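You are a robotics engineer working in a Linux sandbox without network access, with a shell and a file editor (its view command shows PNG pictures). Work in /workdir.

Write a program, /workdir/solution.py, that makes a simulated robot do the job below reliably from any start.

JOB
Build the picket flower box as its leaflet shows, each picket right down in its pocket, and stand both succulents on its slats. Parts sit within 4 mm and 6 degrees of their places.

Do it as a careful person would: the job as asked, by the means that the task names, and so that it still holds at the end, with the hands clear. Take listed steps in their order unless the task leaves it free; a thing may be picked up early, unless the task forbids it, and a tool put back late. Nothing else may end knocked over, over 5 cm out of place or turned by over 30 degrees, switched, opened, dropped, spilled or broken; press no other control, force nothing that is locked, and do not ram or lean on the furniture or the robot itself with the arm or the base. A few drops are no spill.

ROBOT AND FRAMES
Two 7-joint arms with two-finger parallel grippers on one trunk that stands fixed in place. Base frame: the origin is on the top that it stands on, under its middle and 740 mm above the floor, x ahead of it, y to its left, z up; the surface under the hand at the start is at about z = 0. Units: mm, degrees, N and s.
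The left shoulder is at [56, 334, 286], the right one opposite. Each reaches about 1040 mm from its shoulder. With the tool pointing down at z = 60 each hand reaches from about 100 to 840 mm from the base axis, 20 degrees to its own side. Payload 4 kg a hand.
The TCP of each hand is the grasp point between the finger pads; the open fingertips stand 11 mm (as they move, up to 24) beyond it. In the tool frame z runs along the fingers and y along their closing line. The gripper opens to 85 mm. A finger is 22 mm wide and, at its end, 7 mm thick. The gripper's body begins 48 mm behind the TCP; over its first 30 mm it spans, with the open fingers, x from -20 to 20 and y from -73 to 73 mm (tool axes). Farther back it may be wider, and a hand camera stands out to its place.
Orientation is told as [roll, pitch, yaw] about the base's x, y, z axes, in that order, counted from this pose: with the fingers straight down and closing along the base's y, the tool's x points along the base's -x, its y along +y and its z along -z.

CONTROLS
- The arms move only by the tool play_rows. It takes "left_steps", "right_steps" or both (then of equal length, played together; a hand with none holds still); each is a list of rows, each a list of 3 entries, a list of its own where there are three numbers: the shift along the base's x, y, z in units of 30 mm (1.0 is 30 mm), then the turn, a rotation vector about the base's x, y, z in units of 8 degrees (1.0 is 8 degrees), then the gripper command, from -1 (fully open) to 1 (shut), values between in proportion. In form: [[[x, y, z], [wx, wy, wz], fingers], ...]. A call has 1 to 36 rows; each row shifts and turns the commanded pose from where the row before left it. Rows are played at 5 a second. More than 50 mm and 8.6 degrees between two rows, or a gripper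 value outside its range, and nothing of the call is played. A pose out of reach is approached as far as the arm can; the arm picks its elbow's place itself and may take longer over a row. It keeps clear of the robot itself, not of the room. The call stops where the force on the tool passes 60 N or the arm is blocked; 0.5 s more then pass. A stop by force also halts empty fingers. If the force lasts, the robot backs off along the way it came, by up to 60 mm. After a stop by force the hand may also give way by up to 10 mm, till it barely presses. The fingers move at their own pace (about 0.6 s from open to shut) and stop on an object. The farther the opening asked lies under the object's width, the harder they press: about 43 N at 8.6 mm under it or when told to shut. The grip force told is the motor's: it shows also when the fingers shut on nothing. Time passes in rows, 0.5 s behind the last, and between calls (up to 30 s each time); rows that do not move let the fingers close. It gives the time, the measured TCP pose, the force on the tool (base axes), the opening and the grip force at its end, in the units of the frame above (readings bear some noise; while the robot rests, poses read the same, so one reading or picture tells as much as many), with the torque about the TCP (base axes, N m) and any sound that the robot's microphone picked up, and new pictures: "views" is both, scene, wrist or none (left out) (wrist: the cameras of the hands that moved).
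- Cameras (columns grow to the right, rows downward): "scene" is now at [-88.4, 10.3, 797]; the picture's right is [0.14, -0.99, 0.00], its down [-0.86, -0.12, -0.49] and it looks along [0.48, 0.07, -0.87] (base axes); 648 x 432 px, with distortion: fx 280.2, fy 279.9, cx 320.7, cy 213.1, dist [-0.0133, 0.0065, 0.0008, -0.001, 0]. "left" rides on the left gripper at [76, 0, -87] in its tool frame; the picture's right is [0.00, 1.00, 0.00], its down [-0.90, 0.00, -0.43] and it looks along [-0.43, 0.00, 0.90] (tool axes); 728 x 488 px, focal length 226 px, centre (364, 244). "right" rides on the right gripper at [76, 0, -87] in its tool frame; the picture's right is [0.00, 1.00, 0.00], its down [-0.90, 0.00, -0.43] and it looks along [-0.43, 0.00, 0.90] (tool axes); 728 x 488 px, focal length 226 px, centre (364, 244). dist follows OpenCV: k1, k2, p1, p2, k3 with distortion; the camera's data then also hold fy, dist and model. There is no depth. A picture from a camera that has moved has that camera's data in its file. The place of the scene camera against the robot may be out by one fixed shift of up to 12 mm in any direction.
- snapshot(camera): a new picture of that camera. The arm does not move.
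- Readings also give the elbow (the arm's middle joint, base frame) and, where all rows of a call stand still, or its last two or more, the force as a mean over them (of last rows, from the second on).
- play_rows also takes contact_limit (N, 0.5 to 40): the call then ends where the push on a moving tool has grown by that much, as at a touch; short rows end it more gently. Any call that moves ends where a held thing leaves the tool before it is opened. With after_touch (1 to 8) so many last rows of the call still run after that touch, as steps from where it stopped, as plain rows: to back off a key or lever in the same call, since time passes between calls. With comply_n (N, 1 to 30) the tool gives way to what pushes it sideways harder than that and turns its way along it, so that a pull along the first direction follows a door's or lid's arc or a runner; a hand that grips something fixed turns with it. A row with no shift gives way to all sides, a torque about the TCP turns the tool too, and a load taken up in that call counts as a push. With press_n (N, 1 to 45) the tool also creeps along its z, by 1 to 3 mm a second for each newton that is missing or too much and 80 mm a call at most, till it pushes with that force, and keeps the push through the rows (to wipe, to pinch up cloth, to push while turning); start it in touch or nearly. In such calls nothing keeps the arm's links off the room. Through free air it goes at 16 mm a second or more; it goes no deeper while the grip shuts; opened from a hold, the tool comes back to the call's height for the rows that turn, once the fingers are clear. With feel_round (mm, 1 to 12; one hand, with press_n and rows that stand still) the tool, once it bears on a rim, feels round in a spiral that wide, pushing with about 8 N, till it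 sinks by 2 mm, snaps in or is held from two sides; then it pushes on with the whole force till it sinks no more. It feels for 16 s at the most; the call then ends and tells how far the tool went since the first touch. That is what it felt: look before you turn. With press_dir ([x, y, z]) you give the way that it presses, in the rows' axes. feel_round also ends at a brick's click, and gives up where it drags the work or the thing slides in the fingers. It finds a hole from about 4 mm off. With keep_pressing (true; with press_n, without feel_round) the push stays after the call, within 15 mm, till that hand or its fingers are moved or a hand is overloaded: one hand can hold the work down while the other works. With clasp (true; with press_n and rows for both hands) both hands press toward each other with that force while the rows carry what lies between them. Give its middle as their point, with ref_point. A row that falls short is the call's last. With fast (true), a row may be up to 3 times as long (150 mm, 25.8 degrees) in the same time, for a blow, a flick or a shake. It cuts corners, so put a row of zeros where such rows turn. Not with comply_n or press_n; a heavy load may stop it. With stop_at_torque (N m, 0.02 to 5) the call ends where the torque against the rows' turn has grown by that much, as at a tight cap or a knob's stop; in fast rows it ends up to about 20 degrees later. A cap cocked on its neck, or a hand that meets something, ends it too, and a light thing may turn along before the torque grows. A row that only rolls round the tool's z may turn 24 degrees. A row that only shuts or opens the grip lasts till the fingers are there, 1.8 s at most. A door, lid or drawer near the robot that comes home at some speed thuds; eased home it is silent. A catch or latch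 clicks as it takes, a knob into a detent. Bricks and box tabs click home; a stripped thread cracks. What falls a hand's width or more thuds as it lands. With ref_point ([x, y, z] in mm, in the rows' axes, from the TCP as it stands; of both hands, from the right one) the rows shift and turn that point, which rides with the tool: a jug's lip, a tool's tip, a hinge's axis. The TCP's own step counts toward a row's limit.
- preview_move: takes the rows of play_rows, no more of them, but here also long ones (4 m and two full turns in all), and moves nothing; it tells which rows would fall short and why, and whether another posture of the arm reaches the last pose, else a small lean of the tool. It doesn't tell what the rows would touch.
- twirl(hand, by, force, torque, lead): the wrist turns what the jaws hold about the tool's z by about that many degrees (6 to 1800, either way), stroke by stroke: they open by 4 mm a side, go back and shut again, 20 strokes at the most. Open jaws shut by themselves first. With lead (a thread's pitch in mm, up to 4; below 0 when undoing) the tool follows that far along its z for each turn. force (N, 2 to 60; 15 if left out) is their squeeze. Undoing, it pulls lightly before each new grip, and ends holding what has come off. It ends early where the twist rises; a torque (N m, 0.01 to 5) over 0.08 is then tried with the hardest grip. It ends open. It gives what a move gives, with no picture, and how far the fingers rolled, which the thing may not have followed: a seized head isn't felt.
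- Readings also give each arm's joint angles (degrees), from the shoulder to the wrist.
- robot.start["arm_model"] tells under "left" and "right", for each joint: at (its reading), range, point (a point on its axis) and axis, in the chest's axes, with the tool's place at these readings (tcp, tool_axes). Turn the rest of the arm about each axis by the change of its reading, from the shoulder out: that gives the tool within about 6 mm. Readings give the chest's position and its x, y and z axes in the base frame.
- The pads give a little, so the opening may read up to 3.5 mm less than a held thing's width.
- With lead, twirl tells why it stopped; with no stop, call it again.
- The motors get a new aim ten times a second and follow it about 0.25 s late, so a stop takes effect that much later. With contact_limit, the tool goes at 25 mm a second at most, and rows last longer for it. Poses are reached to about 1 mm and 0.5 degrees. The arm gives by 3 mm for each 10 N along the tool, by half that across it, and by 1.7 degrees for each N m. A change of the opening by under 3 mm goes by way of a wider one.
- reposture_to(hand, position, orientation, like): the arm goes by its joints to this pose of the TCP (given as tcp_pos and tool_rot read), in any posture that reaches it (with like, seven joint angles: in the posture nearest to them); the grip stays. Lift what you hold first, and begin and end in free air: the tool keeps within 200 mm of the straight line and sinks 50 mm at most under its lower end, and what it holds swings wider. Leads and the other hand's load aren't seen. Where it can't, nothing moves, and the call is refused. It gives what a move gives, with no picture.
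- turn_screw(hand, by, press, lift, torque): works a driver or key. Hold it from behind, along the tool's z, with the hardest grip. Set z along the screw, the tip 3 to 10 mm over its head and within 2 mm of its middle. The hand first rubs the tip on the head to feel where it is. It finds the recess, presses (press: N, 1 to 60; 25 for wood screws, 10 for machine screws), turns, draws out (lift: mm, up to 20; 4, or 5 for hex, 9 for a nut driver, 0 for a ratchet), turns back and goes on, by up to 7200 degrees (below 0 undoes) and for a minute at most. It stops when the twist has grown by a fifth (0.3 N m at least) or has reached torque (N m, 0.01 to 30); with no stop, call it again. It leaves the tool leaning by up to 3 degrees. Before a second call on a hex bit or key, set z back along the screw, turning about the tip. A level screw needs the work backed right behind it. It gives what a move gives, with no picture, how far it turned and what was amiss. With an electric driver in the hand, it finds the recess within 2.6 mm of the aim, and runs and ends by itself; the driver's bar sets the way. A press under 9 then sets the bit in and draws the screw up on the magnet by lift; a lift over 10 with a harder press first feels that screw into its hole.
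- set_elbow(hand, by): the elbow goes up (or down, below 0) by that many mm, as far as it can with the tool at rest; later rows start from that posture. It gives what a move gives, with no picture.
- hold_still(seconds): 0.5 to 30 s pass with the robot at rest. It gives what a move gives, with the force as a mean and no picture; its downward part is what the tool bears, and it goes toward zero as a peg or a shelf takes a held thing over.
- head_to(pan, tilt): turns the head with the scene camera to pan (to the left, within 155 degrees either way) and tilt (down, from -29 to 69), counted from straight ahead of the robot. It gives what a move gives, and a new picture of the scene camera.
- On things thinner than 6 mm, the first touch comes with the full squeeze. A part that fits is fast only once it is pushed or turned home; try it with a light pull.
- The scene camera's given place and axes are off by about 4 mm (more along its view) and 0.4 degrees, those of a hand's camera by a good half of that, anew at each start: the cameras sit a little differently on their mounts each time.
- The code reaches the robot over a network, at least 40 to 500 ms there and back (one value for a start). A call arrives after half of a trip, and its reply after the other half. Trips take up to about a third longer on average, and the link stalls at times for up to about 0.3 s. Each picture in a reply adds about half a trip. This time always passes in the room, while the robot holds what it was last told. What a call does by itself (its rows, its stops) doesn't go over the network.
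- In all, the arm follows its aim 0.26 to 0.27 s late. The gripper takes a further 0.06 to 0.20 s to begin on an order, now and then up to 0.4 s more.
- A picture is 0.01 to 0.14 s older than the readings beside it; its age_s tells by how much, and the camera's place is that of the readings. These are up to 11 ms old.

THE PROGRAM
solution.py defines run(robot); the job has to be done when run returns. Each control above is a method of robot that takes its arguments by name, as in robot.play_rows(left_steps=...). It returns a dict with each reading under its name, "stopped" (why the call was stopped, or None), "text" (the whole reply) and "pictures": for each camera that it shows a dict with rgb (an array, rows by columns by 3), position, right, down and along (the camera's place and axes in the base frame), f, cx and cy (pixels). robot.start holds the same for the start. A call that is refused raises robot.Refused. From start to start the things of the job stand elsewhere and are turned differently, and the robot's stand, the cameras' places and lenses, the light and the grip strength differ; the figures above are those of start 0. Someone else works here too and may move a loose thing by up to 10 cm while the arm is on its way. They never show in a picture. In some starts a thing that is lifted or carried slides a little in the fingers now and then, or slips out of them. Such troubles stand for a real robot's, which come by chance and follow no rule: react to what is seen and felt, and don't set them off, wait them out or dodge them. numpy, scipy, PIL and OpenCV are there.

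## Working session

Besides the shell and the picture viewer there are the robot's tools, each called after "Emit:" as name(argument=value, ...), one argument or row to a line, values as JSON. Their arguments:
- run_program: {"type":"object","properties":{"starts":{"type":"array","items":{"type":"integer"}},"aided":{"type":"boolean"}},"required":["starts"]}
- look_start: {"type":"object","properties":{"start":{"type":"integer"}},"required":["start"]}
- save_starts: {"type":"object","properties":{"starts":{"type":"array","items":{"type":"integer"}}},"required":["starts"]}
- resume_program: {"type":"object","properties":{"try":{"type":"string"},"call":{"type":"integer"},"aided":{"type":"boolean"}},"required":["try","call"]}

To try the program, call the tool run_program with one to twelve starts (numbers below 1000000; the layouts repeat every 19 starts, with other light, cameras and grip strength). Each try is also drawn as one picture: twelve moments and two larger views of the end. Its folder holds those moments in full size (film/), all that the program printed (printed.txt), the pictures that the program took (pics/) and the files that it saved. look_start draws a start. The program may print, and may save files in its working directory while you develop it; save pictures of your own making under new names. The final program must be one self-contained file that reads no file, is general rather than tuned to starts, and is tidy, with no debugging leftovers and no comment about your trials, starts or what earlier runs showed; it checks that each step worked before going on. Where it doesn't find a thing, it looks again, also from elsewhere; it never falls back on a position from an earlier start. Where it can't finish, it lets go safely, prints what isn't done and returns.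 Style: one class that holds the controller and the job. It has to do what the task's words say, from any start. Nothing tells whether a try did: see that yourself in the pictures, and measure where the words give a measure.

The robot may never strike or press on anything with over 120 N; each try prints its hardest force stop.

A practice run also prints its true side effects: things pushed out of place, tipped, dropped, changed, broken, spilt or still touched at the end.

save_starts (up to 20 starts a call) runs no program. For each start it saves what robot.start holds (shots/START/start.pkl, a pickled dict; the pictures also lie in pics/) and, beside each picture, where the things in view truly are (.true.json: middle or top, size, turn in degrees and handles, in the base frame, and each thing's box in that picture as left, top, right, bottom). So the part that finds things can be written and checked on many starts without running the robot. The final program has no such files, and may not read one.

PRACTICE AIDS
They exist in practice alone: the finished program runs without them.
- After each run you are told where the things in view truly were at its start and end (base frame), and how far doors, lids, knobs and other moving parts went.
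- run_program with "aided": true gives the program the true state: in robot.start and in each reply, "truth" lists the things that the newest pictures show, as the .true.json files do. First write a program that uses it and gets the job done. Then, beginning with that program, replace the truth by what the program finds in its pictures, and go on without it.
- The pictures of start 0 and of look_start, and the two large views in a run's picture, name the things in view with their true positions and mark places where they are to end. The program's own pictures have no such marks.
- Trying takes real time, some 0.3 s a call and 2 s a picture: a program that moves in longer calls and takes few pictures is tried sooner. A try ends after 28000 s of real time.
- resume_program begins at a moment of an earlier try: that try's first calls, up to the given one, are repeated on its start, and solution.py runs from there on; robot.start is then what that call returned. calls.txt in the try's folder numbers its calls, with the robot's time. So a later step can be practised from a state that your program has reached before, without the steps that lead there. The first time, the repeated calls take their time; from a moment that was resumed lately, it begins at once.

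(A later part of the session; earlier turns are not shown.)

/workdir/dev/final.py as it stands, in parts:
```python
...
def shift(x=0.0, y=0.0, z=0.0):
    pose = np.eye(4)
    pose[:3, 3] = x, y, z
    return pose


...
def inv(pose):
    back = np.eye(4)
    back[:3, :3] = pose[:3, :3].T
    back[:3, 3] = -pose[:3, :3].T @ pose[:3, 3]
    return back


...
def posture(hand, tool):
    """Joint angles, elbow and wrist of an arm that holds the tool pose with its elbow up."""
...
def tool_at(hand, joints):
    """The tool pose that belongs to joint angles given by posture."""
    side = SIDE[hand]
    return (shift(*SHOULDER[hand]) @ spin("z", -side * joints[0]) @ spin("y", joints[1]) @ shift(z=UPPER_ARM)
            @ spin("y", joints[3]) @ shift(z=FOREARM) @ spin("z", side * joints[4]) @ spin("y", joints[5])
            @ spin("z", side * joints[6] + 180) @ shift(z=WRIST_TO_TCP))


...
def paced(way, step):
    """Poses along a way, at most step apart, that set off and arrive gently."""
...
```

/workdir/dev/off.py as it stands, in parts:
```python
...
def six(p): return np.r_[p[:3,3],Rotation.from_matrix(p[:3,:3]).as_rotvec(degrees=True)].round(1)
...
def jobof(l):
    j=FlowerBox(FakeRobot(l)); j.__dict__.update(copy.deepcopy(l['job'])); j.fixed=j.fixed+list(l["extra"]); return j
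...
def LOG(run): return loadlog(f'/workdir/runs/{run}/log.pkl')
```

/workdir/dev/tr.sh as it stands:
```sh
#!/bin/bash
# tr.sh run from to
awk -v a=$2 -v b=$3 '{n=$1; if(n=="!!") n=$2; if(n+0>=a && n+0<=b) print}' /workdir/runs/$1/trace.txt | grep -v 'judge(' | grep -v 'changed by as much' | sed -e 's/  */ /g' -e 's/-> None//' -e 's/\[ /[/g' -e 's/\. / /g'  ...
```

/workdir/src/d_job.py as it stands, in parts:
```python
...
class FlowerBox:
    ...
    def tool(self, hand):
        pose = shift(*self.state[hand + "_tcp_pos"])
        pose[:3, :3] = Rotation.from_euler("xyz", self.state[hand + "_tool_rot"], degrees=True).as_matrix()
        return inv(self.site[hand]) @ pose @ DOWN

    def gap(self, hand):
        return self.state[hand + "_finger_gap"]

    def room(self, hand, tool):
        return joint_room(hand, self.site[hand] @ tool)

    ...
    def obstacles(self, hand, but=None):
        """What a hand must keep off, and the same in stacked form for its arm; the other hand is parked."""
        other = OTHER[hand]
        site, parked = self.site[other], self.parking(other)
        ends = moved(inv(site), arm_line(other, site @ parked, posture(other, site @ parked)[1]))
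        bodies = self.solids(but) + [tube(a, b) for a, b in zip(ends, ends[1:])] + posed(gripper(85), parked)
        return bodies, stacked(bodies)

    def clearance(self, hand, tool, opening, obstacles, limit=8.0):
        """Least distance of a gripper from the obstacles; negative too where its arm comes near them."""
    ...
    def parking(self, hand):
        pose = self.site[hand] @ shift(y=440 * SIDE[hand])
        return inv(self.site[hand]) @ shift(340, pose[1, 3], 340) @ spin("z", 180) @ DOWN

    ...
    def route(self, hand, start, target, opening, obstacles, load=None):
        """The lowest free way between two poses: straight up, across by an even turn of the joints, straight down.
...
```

```bash
cd /workdir && cat > dev/t4.py <<'EOF'
exec(open('/workdir/dev/off.py').read())
L=LOG('021_start113')
print([(i,l['call'],l['cam']) for i,l in enumerate(L)][-8:])
for l in L[-2:]:
    j=jobof(l)
    hand='left'
    t=j.tool(hand); print(six(t), l['st']['left_joint angles'], l['st']['left_elbow'], j.gap(hand), j.room(hand,t), posture(hand,j.site[hand]@t))
    ob=j.obstacles(hand)
    print(len(j.way_back), j.hand)
    for z in (0,20,40,60,100,140,200):
        tt=shift(z=z)@t
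        print(z, j.room(hand,tt), j.clearance(hand,tt,85,ob,20), j.clearance(hand,tt,74,ob,20))
    print(j.route(hand,t,j.parking(hand),85,ob) is not None)
EOF
python3 dev/t4.py; sed -n 1,60p runs/021_start113/calls.txt | tail -1; grep -n '^39[0-9]\|^40[0-9]' runs/021_start113/calls.txt | cut -c1-220
```

```text
[(48, 362, 'right'), (49, 365, 'right'), (50, 371, 'right'), (51, 376, 'right'), (52, 382, 'left'), (53, 390, 'left'), (54, 396, 'left'), (55, 404, 'scene')]
[-121.8 -518.6  109.   115.5   88.6  -47.5] [74.7, 64.8, 3.8, 50.8, -49.0, 33.2, -114.7] [167.1, -36.5, 462.2] 74.5 16.912826585916843 (array([  73.4 ,   64.91,    0.  ,   50.68,  -44.01,   31.91, -117.02]), array([168.87, -35.22, 464.42]), array([ 249.87, -306.97,  328.61]))
31 left
0 16.912826585916843 20.0 18.81390953063965
20 18.422604306024105 20.0 20.0
40 20.08019202371746 20.0 20.0
60 21.888582554313288 20.0 20.0
100 20.277054633040265 20.0 20.0
140 16.1626840397901 20.0 20.0
200 6.868050188282311 20.0 20.0
False
[-120.  -466.1  247.6  110.3 -104.5   32.2] [72.8, 51.4, -13.0, 48.2, 4.6, 47.4, 6.9] [159.8, 19.1, 549.8] 84.3 23.4255275710999 (array([77.65, 50.63,  0.  , 48.43, -9.39, 47.7 , 13.55]), array([129.59,  12.21, 552.91]), array([ 196.  , -291.08,  503.41]))
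0 left
0 23.4255275710999 20.0 20.0
20 20.735560833649885 20.0 20.0
40 17.66130914027071 20.0 20.0
60 14.122630590580378 20.0 20.0
100 5.035286913700627 20.0 20.0
140 -10.404993016661784 -1.0 -1.0
200 -24.39596545119171 -1.0 -1.0
False
60 174.5 s snapshot
390:390 986.2 s snapshot
391:391 987.9 s play_rows
392:392 989.1 s play_rows
393:393 992.9 s play_rows
394:394 994.3 s play_rows
395:395 996.9 s play_rows
396:396 997.0 s snapshot
397:397 1007.6 s play_rows
398:398 1009.4 s play_rows
399:399 1012.6 s play_rows
400:400 1014.7 s play_rows
401:401 1017.9 s play_rows
402:402 1020.0 s play_rows
403:403 1023.3 s play_rows
404:404 1037.0 s snapshot
```

```bash
cd /workdir && grep -H '!!' runs/021*/trace.txt | grep -viE 'stopped' | cut -c1-260 | head -20; ls runs/021_start113
```

```text
runs/021_start76/trace.txt:        !! 648 play_rows ["right hand out of reach, approached as far as the arm can: row 15 (row 15: the arm would meet the robot's body; short by 2.0 mm and 0.0 degrees)"]
runs/021_start76/trace.txt:        !! 670 play_rows ["right hand out of reach, approached as far as the arm can: row 2 (row 2: the arm would meet the robot's body; short by 18.0 mm and 0.0 degrees)"]
runs/021_start76/trace.txt:        !! 672 play_rows ['right hand out of reach, approached as far as the arm can: row 7 (row 7: the arm would meet the other arm; short by 4.0 mm and 0.0 degrees)']
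runs/021_start76/trace.txt:        !! 677 play_rows ["right hand out of reach, approached as far as the arm can: row 1 (row 1: the arm would meet the robot's body; short by 18.0 mm and 0.0 degrees)"]
runs/021_start76/trace.txt:        !! 679 play_rows ['right hand out of reach, approached as far as the arm can: row 9 (row 9: the arm would meet the other arm; short by 4.0 mm and 0.0 degrees)']
runs/021_start76/trace.txt:        !! 681 play_rows ["right hand out of reach, approached as far as the arm can: row 3 (row 3: the arm would meet the robot's body; short by 18.0 mm and 0.0 degrees)"]
runs/021_start76/trace.txt:        !! 683 play_rows ['right hand out of reach, approached as far as the arm can: row 7 (row 7: the arm would meet the other arm; short by 4.0 mm and 0.0 degrees)']
runs/021_start76/trace.txt:        !! 685 play_rows ['right hand out of reach, approached as far as the arm can: row 1 (row 1: the arm would meet the other arm; short by 5.0 mm and 0.0 degrees)']
runs/021_start76/trace.txt:        !! 687 play_rows ['right hand out of reach, approached as far as the arm can: row 2 (row 2: the arm would meet the other arm; short by 3.0 mm and 0.0 degrees)']
runs/021_start76/trace.txt:        !! 689 play_rows ["right hand out of reach, approached as far as the arm can: row 3 (row 3: the arm would meet the robot's body; short by 18.0 mm and 0.0 degrees)"]
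runs/021_start76/trace.txt:        !! 691 play_rows ['right hand out of reach, approached as far as the arm can: row 7 (row 7: the arm would meet the other arm; short by 4.0 mm and 0.0 degrees)']
runs/021_start76/trace.txt:        !! 693 play_rows ["right hand out of reach, approached as far as the arm can: row 2 (row 2: the arm would meet the robot's body; short by 4.0 mm and 0.0 degrees)"]
runs/021_start76/trace.txt:        !! 695 play_rows ['right hand out of reach, approached as far as the arm can: row 6 (row 6: the arm would meet the other arm; short by 4.0 mm and 0.0 degrees)']
runs/021_start76/trace.txt:        !! 697 play_rows ["right hand out of reach, approached as far as the arm can: row 3 (row 3: the arm would meet the robot's body; short by 19.0 mm and 0.0 degrees)"]
runs/021_start76/trace.txt:        !! 699 play_rows ['right hand out of reach, approached as far as the arm can: row 8 (row 8: the arm would meet the other arm; short by 5.0 mm and 0.0 degrees)']
runs/021_start76/trace.txt:        !! 701 play_rows ["right hand out of reach, approached as far as the arm can: row 3 (row 3: the arm would meet the robot's body; short by 19.0 mm and 0.0 degrees)"]
runs/021_start76/trace.txt:        !! 703 play_rows ['right hand out of reach, approached as far as the arm can: row 8 (row 8: the arm would meet the other arm; short by 4.0 mm and 0.0 degrees)']
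runs/021_start76/trace.txt:        !! 705 play_rows ["right hand out of reach, approached as far as the arm can: row 3 (row 3: the arm would meet the robot's body; short by 18.0 mm and 0.0 degrees)"]
runs/021_start76/trace.txt:        !! 707 play_rows ['right hand out of reach, approached as far as the arm can: row 9 (row 9: the arm would meet the other arm; short by 4.0 mm and 0.0 degrees)']
runs/021_start76/trace.txt:        !! 708 play_rows ['right hand out of reach, approached as far as the arm can: row 1 (row 1: the arm would meet the other arm; short by 9.0 mm and 0.0 degrees)']
calls.txt
film
film.png
log.pkl
pics
printed.txt
solution.py
trace.txt
```

```bash
cd /workdir && cat >> dev/t4.py <<'EOF'
for l in L[-2:]:
    j=jobof(l); hand='left'; site=j.site[hand]; ob=j.obstacles(hand)
    start=j.tool(hand); target=j.parking(hand)
    for dz in (0,60,100):
        s=shift(z=dz)@start
        first,last=(posture(hand,site@p)[0] for p in (s,target))
        across=paced(lambda share: inv(site)@tool_at(hand,first+share*(last-first)),30.0)
        print(dz,[(six(t)[:3].astype(int).tolist(),round(j.clearance(hand,t,85,ob,15))) for t in across if j.clearance(hand,t,85,ob,15)<14])
print([ (b['low'].round(),b['high'].round()) for b in j.fixed[-2:]])
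EOF
python3 dev/t4.py | tail -8
```

```text
False
0 [([-66, -491, 126], -1), ([-17, -462, 143], -1)]
60 [([-66, -490, 182], -1), ([-41, -475, 188], -1), ([-17, -459, 194], -1), ([6, -443, 200], -1), ([28, -425, 205], 13)]
100 [([-66, -490, 219], -1), ([-41, -475, 224], -1), ([-17, -459, 229], -1), ([5, -442, 233], -1), ([27, -425, 238], -1), ([49, -406, 242], 10)]
0 [([-63, -435, 255], 7), ([-38, -420, 259], 1), ([-14, -403, 262], -1), ([9, -386, 266], -7), ([31, -368, 269], -11), ([52, -349, 273], 6)]
60 [([-62, -435, 312], -2), ([-37, -420, 315], -6), ([-13, -403, 317], -17), ([10, -386, 319], -15), ([32, -368, 321], -3), ([53, -348, 323], 9)]
100 [([-88, -450, 349], 14), ([-62, -436, 351], -6), ([-37, -421, 352], -6), ([-12, -404, 354], -22), ([11, -387, 355], -19), ([33, -369, 357], -5), ([55, -350, 358], 0), ([75, -330, 359], 13)]
[(array([ 216., -135.,    0.]), array([410., 285., 265.])), (array([-363.,  -52.,   -2.]), array([-263.,   48.,  898.]))]
```

```bash
cd /workdir && dev/tr.sh 021_start76 335 709 170 | grep -v 'track_frame\|^ *!!' | head -150
```

```text
 336 inspect([<white [-29.3 -98.3 22 0 0 -180 ] S seated>], left)  
 336 travel(left, [-60 0 270 180 0 0], 85.00)  q[30 -2 -27 115 0 66 -56]
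 339 is_seated(<white [-29.3 -98.3 22 0 0 -180 ] S seated>, [view45]) -> True 
339 fill(seat(white [29.3 -98.3 22 ])) RAISED a white picket could not be put in its place
 339 pick(move(right <white [-71 205.4 12 0.3 -0.8 90.2] S> cost 69 grip [-19.5 0 91.9 -179 0 -18.8] open 30/30 to [29.3 -98.3 22 0 0 0 ])) RAISED the part slipped out of
 339 travel(right, [-72 204.3 171.7 -120.5 -121 -13.7], 30.00)  q[75 44 -4 67 0 56 13]
 339 travel(left, [71.7 440.5 340 180 0.6 0 ], 85.00)  q[-21 6 18 95 -2 80 39]
 345 confirm(<white [-71 205.4 12 0.3 -0.8 90.2] S>, [view46]) -> True <white [-71 204.7 12 0.8 -0.4 90 ] S>
 345 spot(white, [view46], [[arr, [1.50, 1.50, 0, 1.50, 1.50, 0.70]]], <white [-71 205.4 12 0.3 -0.8 90.2] S>) -> <white [-71 204.7 12 0.8 -0.4 90 ] S> 
 349 recover()  
 351 hunt(<white [-71.3 204.6 60.1 0.7 -0.4 90.1] S LOST>)  <white [-71.7 205 12 -2.5 -1.8 89.7] S> cpu134
 351 travel(left, [-141.1 353.9 290 127.3 -127.3 0 ], 85.00)  q[-15 -28 24 127 12 79 125]
 351 travel(right, [74.2 -440.1 340 180 -0.1 0 ], 85.00)  q[22 -5 22 105 2 80 -1]
 357 travel(left, [-1.1 353.9 290 127.3 -127.3 0 ], 85.00)  q[-8 -9 20 117 3 71 117]
 360 travel(left, [28.9 165.8 290 90 -155.9 0 ], 85.00)  q[12 -7 -3 116 0 71 106]
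 363 travel(left, [-171.1 61.9 290 155.9 90 0 ], 85.00)  q[-20 -42 -40 123 -26 91 -73]
 366 spot(white, [view47, view48, view49, view50], [[arr, [4, 4, 0, 0, 0, 4]], [arr, [4, 4, 0, 0, 0, 4]], [arr, [4, 4, 0, 0, 0, 4]], [arr, [1.50, 1.50, 0, 1.50, 1.50, 0.7
 366 travel(left, [-100 38 290 155.9 90 0 ], 85.00)  q[-32 -32 -54 118 -25 83 -73]
 369 travel(left, [10 90 290 180 0 0], 85.00)  q[53 -6 18 115 2 70 -35]
 370 reposture(left, [-99.6 37 290.2 -155.7 -90.1 0.3])  q[57 -11 -3 119 -1 72 -119]
 373 travel(left, [40 -38 290 155.9 -90 0 ], 85.00)  q[61 9 16 100 -2 71 15]
 376 travel(left, [-100 -38 290 155.9 -90 0 ], 85.00)  q[73 -1 4 111 0 70 -8]
 379 spot(white, [view51, view52, view53, view54], [[arr, [4, 4, 0, 0, 0, 4]], [arr, [4, 4, 0, 0, 0, 4]], [arr, [4, 4, 0, 0, 0, 4]], [arr, [1.50, 1.50, 0, 1.50, 1.50, 0.7
 379 travel(right, [-100 -238 290 155.9 -90 0 ], 85.00)  q[39 -11 -18 119 -3 72 -115]
 379 travel(left, [71.7 440.5 340 180 0.6 0 ], 85.00)  q[13 7 57 96 -6 80 45]
 381 reposture(left, [71.7 440.5 340 180 0.6 0 ])  q[-33 6 4 95 0 80 37]
 385 travel(right, [18 -320 290 173.9 46.6 0 ], 85.00)  q[37 -7 9 116 1 71 2]
 388 travel(right, [40 -418 290 155.9 -90 0 ], 85.00)  q[22 -8 17 117 2 71 -66]
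 391 travel(right, [-70 -530 290 127.3 127.3 0 ], 85.00)  q[52 -39 40 125 24 87 70]
 394 spot(white, [view55, view56, view57, view58], [[arr, [4, 4, 0, 0, 0, 4]], [arr, [4, 4, 0, 0, 0, 4]], [arr, [4, 4, 0, 0, 0, 4]], [arr, [1.50, 1.50, 0, 1.50, 1.50, 0.7
 394 travel(left, [-130 470 290 180 0 0], 85.00)  q[-54 -6 17 116 2 71 70]
 394 travel(right, [74.2 -440.1 340 180 -0.1 0 ], 85.00)  q[36 -6 34 105 3 80 -2]
 396 reposture(right, [74.2 -440.1 340 180 -0.1 0 ])  q[2 -4 4 104 0 80 2]
 400 travel(left, [18 440 290 173.9 46.6 0 ], 85.00)  q[-41 2 2 108 0 70 13]
 403 travel(left, [40 238 290 155.9 90 0 ], 85.00)  q[-23 -7 -18 116 -2 70 -54]
 406 travel(left, [-70 350 290 127.3 -127.3 0 ], 85.00)  q[-8 -19 23 124 7 74 118]
 409 spot(white, [view59, view60, view61, view62], [[arr, [4, 4, 0, 0, 0, 4]], [arr, [4, 4, 0, 0, 0, 4]], [arr, [4, 4, 0, 0, 0, 4]], [arr, [1.50, 1.50, 0, 1.50, 1.50, 0.7
 409 travel(left, [-130 -30 290 127.3 -127.3 0 ], 85.00)  q[26 -4 -44 112 -3 70 22]
 412 travel(right, [-70 -270 290 0 180 0], 85.00)  q[34 -12 -12 120 -2 72 134]
 412 travel(left, [71.7 440.5 340 180 0.6 0 ], 85.00)  q[-28 5 10 95 -1 80 38]
 417 travel(right, [-218 -240 290 46.6 -173.9 0 ], 85.00)  q[50 -17 -30 121 -9 74 134]
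 420 spot(white, [view63, view64, view65], [[arr, [4, 4, 0, 0, 0, 4]], [arr, [4, 4, 0, 0, 0, 4]], [arr, [4, 4, 0, 0, 0, 4]], [arr, [1.50, 1.50, 0, 1.50, 1.50, 0.70]], [ar
 420 detour(<white [-71.7 205 12 -2.5 -1.8 89.7] S>, seat(white [29.3 -98.3 22 ])) -> move(left <white [-71.7 205 12 -2.5 -1.8 89.7] S> cost 144 grip [50.2 0 76.6 100.8 -
 420 pick(move(left <white [-71.7 205 12 -2.5 -1.8 89.7] S> cost 144 grip [50.2 0 76.6 100.8 -100.8 -41.8] open 68/68 to [-71 205 12 0 0 90])) -> True gap 50.0
 420 travel(left, [-57.3 206.1 166.4 167.6 -0.6 -64.8], 68.00)  q[0 27 -5 121 -1 74 -4]
 420 travel(right, [74.2 -440.1 340 180 -0.1 0 ], 85.00)  q[-6 -4 -4 104 0 80 2]
 425 confirm(<white [-71.7 205 12 -2.5 -1.8 89.7] S>, [view66]) -> True <white [-71.9 203.8 12 -1.9 -1 89.9] S>
 425 spot(white, [view66], [[arr, [1.50, 1.50, 0, 1.50, 1.50, 0.70]]], <white [-71.7 205 12 -2.5 -1.8 89.7] S>) -> <white [-71.9 203.8 12 -1.9 -1 89.9] S> 
 429 put(left, seat(white [-71 205 12]), [-71 205 12 0 0 90]) RAISED the part slipped out of the fingers
 429 travel(left, [-52.2 285 152.2 -166.2 0 69.1])  q[-9 32 -1 119 7 74 4]
 432 track_load(left, view67)  [48.9 0.1 77.8 99.8 -99.9 -42.9]
 435 sink( 39.00, 5.00, 5) -> 39.43 off [-0.6 -0.3] F [0.5, -0.1, 0.0] T [-0.01, -0.03, 0.02]
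 436 sink( 31.00, 3.00, 5) -> 31.43 off [-0.4 -0.7] F [0.2, -0.1, -0.6] T [-0.01, -0.02, 0.01]
 439 sink( 12.00, 1.20, 5) -> 26.23 off [-0.1 0.3] F [0.1, -0.1, 0.8] T [-0.05, -0.02, 0.02]
 440 travel(left, [-48.2 285.2 151.3 165.3 -0.1 -71.1])  q[-9 33 -1 117 7 76 4]
 443 track_load(left, view68)  [49.7 0.4 78 100.7 -100.9 -41.9]
 445 sink( 39.00, 5.00, 5) -> 39.62 off [-0.6 0.3] F [0.5, 0.4, -0.1] T [0.01, -0.06, -0.02]
 446 sink( 31.00, 3.00, 5) -> 31.62 off [-0.6 0.5] F [-1.2, -0.3, -0.5] T [0.0, -0.01, 0.01]
 452 sink( 12.00, 1.20, 5) -> 25.62 off [0.3 0.6] F [0.6, 0.1, 0.2] T [-0.02, 0.0, 0.0]
 453 travel(left, [-50.9 285.5 151.9 166.2 -0.1 -69 ])  q[-9 32 0 118 7 75 4]
 456 track_load(left, view69)  [49.7 0.4 77.6 100.6 -100.7 -42.1]
 458 sink( 39.00, 5.00, 5) -> 39.60 off [-0.4 -0.1] F [0.3, -0.7, -0.8] T [0.02, -0.03, -0.02]
 459 sink( 31.00, 3.00, 5) -> 30.20 off [-0.2 -0.2] F [-0.6, 0.0, -0.5] T [-0.01, -0.02, 0.0]
 460 sink( 12.00, 1.20, 5) -> 25.90 off [-0.4 -0.2] F [0.3, -0.8, 1.2] T [-0.03, -0.02, 0.03]
 461 travel(left, [-51.1 285 151.8 166.2 0 -69.1])  q[-9 32 0 118 7 75 4]
 464 track_load(left, view70)  [49.6 0.3 77.6 101.1 -101.2 -41.5]
 465 sink( 39.00, 5.00, 5) -> 39.19 off [-0.2 -0.7] F [0.4, -0.4, -0.1] T [-0.01, 0.0, 0.01]
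 466 sink( 31.00, 3.00, 5) -> 30.99 off [0.1 -0.6] F [-0.2, 0.2, 0.6] T [0.02, -0.02, 0.01]
 470 sink( 12.00, 1.20, 5) -> 29.89 off [-0.6 -0.1] F [0.0, -0.9, 0.6] T [-0.04, 0.0, 0.02]
 471 travel(left, [-52 285.4 156 166.5 -0.1 -68.2])  q[-9 31 0 119 7 75 4]
 474 track_load(left, view71)  [53.1 0.5 80 101.3 -101.5 -41.2]
 475 sink( 39.00, 5.00, 5) -> 38.67 off [-0.2 -0.2] F [0.4, 0.3, -0.9] T [-0.02, -0.03, 0.02]
 476 sink( 31.00, 3.00, 5) -> 31.07 off [0 -0.2] F [0.6, 0.2, 0.4] T [-0.04, -0.04, -0.02]
 479 sink( 12.00, 1.20, 5) -> 25.77 off [0.1 -0.2] F [-1.0, 0.3, 0.1] T [-0.02, 0.03, -0.03]
 480 travel(left, [-53.2 285.7 156.2 166.7 -0.2 -67.7])  q[-9 31 0 119 7 75 4]
 483 track_load(left, view72)  [56.5 0.6 80.6 100.2 -100.4 -42.5]
 484 sink( 39.00, 5.00, 5) -> 39.27 off [0.2 -0.5] F [-0.4, 1.2, -1.0] T [-0.02, 0.0, 0.02]
 485 sink( 31.00, 3.00, 5) -> 30.57 off [-0.2 -0.4] F [0.3, 1.3, -1.1] T [-0.03, -0.01, -0.02]
 491 sink( 12.00, 1.20, 5) -> 25.00 off [-0.4 0.4] F [-0.8, -1.4, 0.3] T [0.03, 0.02, 0.03]
 492 travel(left, [-52.5 285.7 157.7 165.7 -0.2 -70.1])  q[-9 32 0 118 7 76 5]
 495 track_load(left, view73)  [56.7 0.7 80.3 99.6 -99.8 -43.1]
 496 sink( 39.00, 5.00, 5) -> 39.37 off [-0.5 0.2] F [-0.1, -0.1, 0.1] T [-0.01, 0.0, -0.01]
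 497 sink( 31.00, 3.00, 5) -> 31.07 off [-0.5 0.3] F [-0.6, -0.6, -0.4] T [0.01, -0.03, 0.02]
 501 sink( 12.00, 1.20, 5) -> 25.47 off [-0.2 -0.4] F [0.1, 0.1, 1.2] T [-0.01, 0.01, -0.01]
 502 travel(left, [-51.3 285.8 157.8 165.2 -0.2 -71.4])  q[-9 32 0 117 6 77 5]
 505 track_load(left, view74)  [56.7 0.6 80.3 98.7 -98.9 -44.2]
 506 sink( 39.00, 5.00, 5) -> 39.10 off [-0.6 0.7] F [0.4, 0.4, 0.1] T [0.04, -0.01, 0.02]
 508 sink( 31.00, 3.00, 5) -> 30.50 off [0.3 -0.5] F [0.9, 1.5, -0.1] T [0.01, 0.04, 0.01]
 514 sink( 12.00, 1.20, 5) -> 25.10 off [-1.3 0.5] F [-0.1, -0.2, 0.3] T [0.01, 0.03, 0.02]
 515 travel(left, [-54.1 285 158 -166.2 0 69.1])  q[-8 31 0 119 6 75 4]
 518 track_load(left, view75)  [57.6 0.4 79.9 100.2 -100.4 -42.4]
 519 sink( 39.00, 5.00, 5) -> 38.53 off [-0.1 -0.7] F [0.3, 0.1, -0.8] T [0.02, 0.01, 0.0]
 521 sink( 31.00, 3.00, 5) -> 31.43 off [0 0.2] F [-0.4, -0.6, -0.4] T [-0.01, -0.01, 0.02]
 523 sink( 12.00, 1.20, 5) -> 25.73 off [-0.2 0.2] F [1.3, 0.2, -0.1] T [0.02, -0.04, -0.02]
 524 travel(left, [-53.9 285.5 158.7 165.8 -0.2 -70 ]) RAISED the part slipped out of the fingers
 525 recover()  
 527 hunt(<white [-70.1 207.2 99 -0.3 -0.1 90.4] S LOST>)  <white [-77.6 197.1 55.4 91.5 -76.5 -37.3] T> cpu23
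 527 travel(left, [-80.4 297.4 290 0 180 0 ], 85.00)  q[-20 -23 5 126 2 76 -155]
 530 travel(left, [-0.4 357.4 290 127.3 -127.3 0 ], 85.00)  q[74 -43 56 118 34 90 64]
 534 travel(left, [29.6 169.3 290 90 -155.9 0 ], 85.00)  q[-9 -7 -20 116 -3 71 111]
 535 reposture(left, [-1.2 357.5 290.6 127.1 -127.3 0 ])  q[-29 -7 2 116 0 71 122]
 538 travel(left, [-80.4 117.4 290 0 180 0 ], 85.00)  q[7 -21 -22 124 -8 75 155]
 541 spot(white, [view76, view77, view78, view79], [[arr, [4, 4, 0, 0, 0, 4]], [arr, [4, 4, 0, 0, 0, 4]], [arr, [4, 4, 0, 0, 0, 4]], [arr, [1.50, 1.50, 0, 1.50, 1.50, 0.7
 541 detour(<white [-77.6 197.1 55.4 91.5 -76.5 -37.3] T>, seat(white [29.3 -98.3 22 ]))  
 541 detour(<white [-77.6 197.1 55.4 91.5 -76.5 -37.3] T>, seat(white [29.3 -98.3 22 ]))  
 541 settle(<white [-77.6 197.1 55.4 91.5 -76.5 -37.3] T>) -> False 
 541 drag(<white [-77.6 197.1 55.4 91.5 -76.5 -37.3] T>)  <white [-77.6 197.1 55.4 91.5 -76.5 -37.3] T LOST>
 541 rub(<white [-77.6 197.1 55.4 91.5 -76.5 -37.3] T>, [-126.7 179 30.3], [[45 0 0]]) -> False 
 541 rub(<white [-77.6 197.1 55.4 91.5 -76.5 -37.3] T>, [-126.7 179 30.3], [[21.7 -12.5 0 ]]) -> False 
 541 rub(<white [-77.6 197.1 55.4 91.5 -76.5 -37.3] T>, [-126.7 179 30.3], [[25 0 0]]) -> False 
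 541 rub(<white [-77.6 197.1 55.4 91.5 -76.5 -37.3] T>, [-126.7 179 30.3], [[12.5 -21.7 0 ]]) -> True 
 541 travel(right, [-120.4 179 90.5 -178.5 0 23.5], 0.00)  q[68 57 -17 59 0 68 -77]
 541 travel(left, [71.7 440.5 340 180 0.6 0 ], 85.00)  q[-36 5 1 95 0 80 37]
 549 hunt(<white [-77.6 197.1 55.4 91.5 -76.5 -37.3] T LOST>)  <white [-70.8 154.3 47.7 -58.6 -101.6 50.6] T> cpu22
 549 travel(left, [-26.7 217.1 290 90 155.9 0 ], 85.00)  q[-31 -18 -23 123 -7 74 -108]
 549 travel(right, [74.2 -440.1 340 180 -0.1 0 ], 85.00)  q[-3 -4 -1 104 0 80 2]
 554 travel(left, [-4.7 119 290 46.6 -173.9 0 ], 85.00)  q[28 -10 0 118 0 71 122]
 558 travel(left, [-144.7 59 290 46.6 173.9 0 ], 85.00)  q[47 -17 -16 123 -5 74 150]
 561 travel(left, [-126.7 119 290 127.3 127.3 0 ], 85.00)  q[-50 -48 -31 126 -23 96 -64]
 565 spot(white, [view80, view81, view82, view83], [[arr, [4, 4, 0, 0, 0, 4]], [arr, [4, 4, 0, 0, 0, 4]], [arr, [4, 4, 0, 0, 0, 4]], [arr, [1.50, 1.50, 0, 1.50, 1.50, 0.7
 565 detour(<white [-70.8 154.3 47.7 -58.6 -101.6 50.6] T>, seat(white [29.3 -98.3 22 ]))  
 565 detour(<white [-70.8 154.3 47.7 -58.6 -101.6 50.6] T>, seat(white [29.3 -98.3 22 ]))  
 565 settle(<white [-70.8 154.3 47.7 -58.6 -101.6 50.6] T>) -> False 
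 565 drag(<white [-70.8 154.3 47.7 -58.6 -101.6 50.6] T>)  <white [-70.8 154.3 47.7 -58.6 -101.6 50.6] T LOST>
 565 rub(<white [-70.8 154.3 47.7 -58.6 -101.6 50.6] T>, [-124.3 145.9 26.8], [[21.7 12.5 0 ]]) -> False 
 565 rub(<white [-70.8 154.3 47.7 -58.6 -101.6 50.6] T>, [-124.3 145.9 26.8], [[39 22.5 0 ]]) -> False 
 565 rub(<white [-70.8 154.3 47.7 -58.6 -101.6 50.6] T>, [-124.3 145.9 26.8], [[12.5 21.7 0 ]]) -> True 
 565 travel(right, [-118 145.9 87.1 -178.5 0 23.5], 0.00)  q[66 53 -17 68 -1 63 -76]
 565 travel(left, [71.7 440.5 340 180 0.6 0 ], 85.00)  q[-64 7 -31 94 4 80 33]
 567 reposture(left, [71.7 440.5 340 180 0.6 0 ])  q[-42 6 -5 94 0 80 37]
 574 hunt(<white [-70.8 154.3 47.7 -58.6 -101.6 50.6] T LOST>)  <white [-69.8 140.5 43.8 -65.8 -86.2 32.4] T> cpu23
 574 travel(left, [-24.3 184 290 90 155.9 0 ], 85.00)  q[-34 -19 -31 122 -10 75 -113]
 574 travel(right, [74.2 -440.1 340 180 -0.1 0 ], 85.00)  q[-3 -4 -1 104 0 79 2]
 579 travel(left, [-84.3 4 290 155.9 90 0 ], 85.00)  q[-14 -12 -62 114 -11 72 -104]
 582 travel(left, [-254.3 55.9 290 180 0 0 ], 85.00)  q[81 -18 -16 123 -5 74 -95]
 583 reposture(left, [-84.6 3.7 290.6 -155.6 -90.2 0.2])  q[56 -5 -5 115 0 71 -120]
 586 travel(left, [-72.3 175.9 290 46.6 -173.9 0 ], 85.00)  q[101 -38 34 127 20 86 76]
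 589 spot(white, [view84, view85, view86, view87], [[arr, [4, 4, 0, 0, 0, 4]], [arr, [4, 4, 0, 0, 0, 4]], [arr, [4, 4, 0, 0, 0, 4]], [arr, [1.50, 1.50, 0, 1.50, 1.50, 0.7
 589 detour(<white [-69.8 140.5 43.8 -65.8 -86.2 32.4] T>, seat(white [29.3 -98.3 22 ]))  
 589 detour(<white [-69.8 140.5 43.8 -65.8 -86.2 32.4] T>, seat(white [29.3 -98.3 22 ]))  
 589 settle(<white [-69.8 140.5 43.8 -65.8 -86.2 32.4] T>) -> False 
 589 drag(<white [-69.8 140.5 43.8 -65.8 -86.2 32.4] T>)  <white [-69.8 140.5 43.8 -65.8 -86.2 32.4] T LOST>
 589 rub(<white [-69.8 140.5 43.8 -65.8 -86.2 32.4] T>, [-123.9 153.9 27.5], [[39 22.5 0 ]]) -> False 
 589 rub(<white [-69.8 140.5 43.8 -65.8 -86.2 32.4] T>, [-123.9 153.9 27.5], [[21.7 12.5 0 ]]) -> False 
 589 rub(<white [-69.8 140.5 43.8 -65.8 -86.2 32.4] T>, [-123.9 153.9 27.5], [[22.5 39 0 ]]) -> False 
 589 rub(<white [-69.8 140.5 43.8 -65.8 -86.2 32.4] T>, [-123.9 153.9 27.5], [[-25 0 0]]) -> False 
 589 rub(<white [-69.8 140.5 43.8 -65.8 -86.2 32.4] T>, [-123.9 153.9 27.5], [[12.5 21.7 0 ]]) -> True 
 589 travel(right, [-117.6 153.9 88.1 -178.5 0 23.5], 0.00)  q[66 54 -16 66 -2 65 -76]
 589 travel(left, [71.7 440.5 340 180 0.6 0 ], 85.00)  q[76 -18 96 96 18 82 18]
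 591 reposture(left, [71.7 440.5 340 180 0.6 0 ])  q[-33 5 5 95 0 80 38]
```

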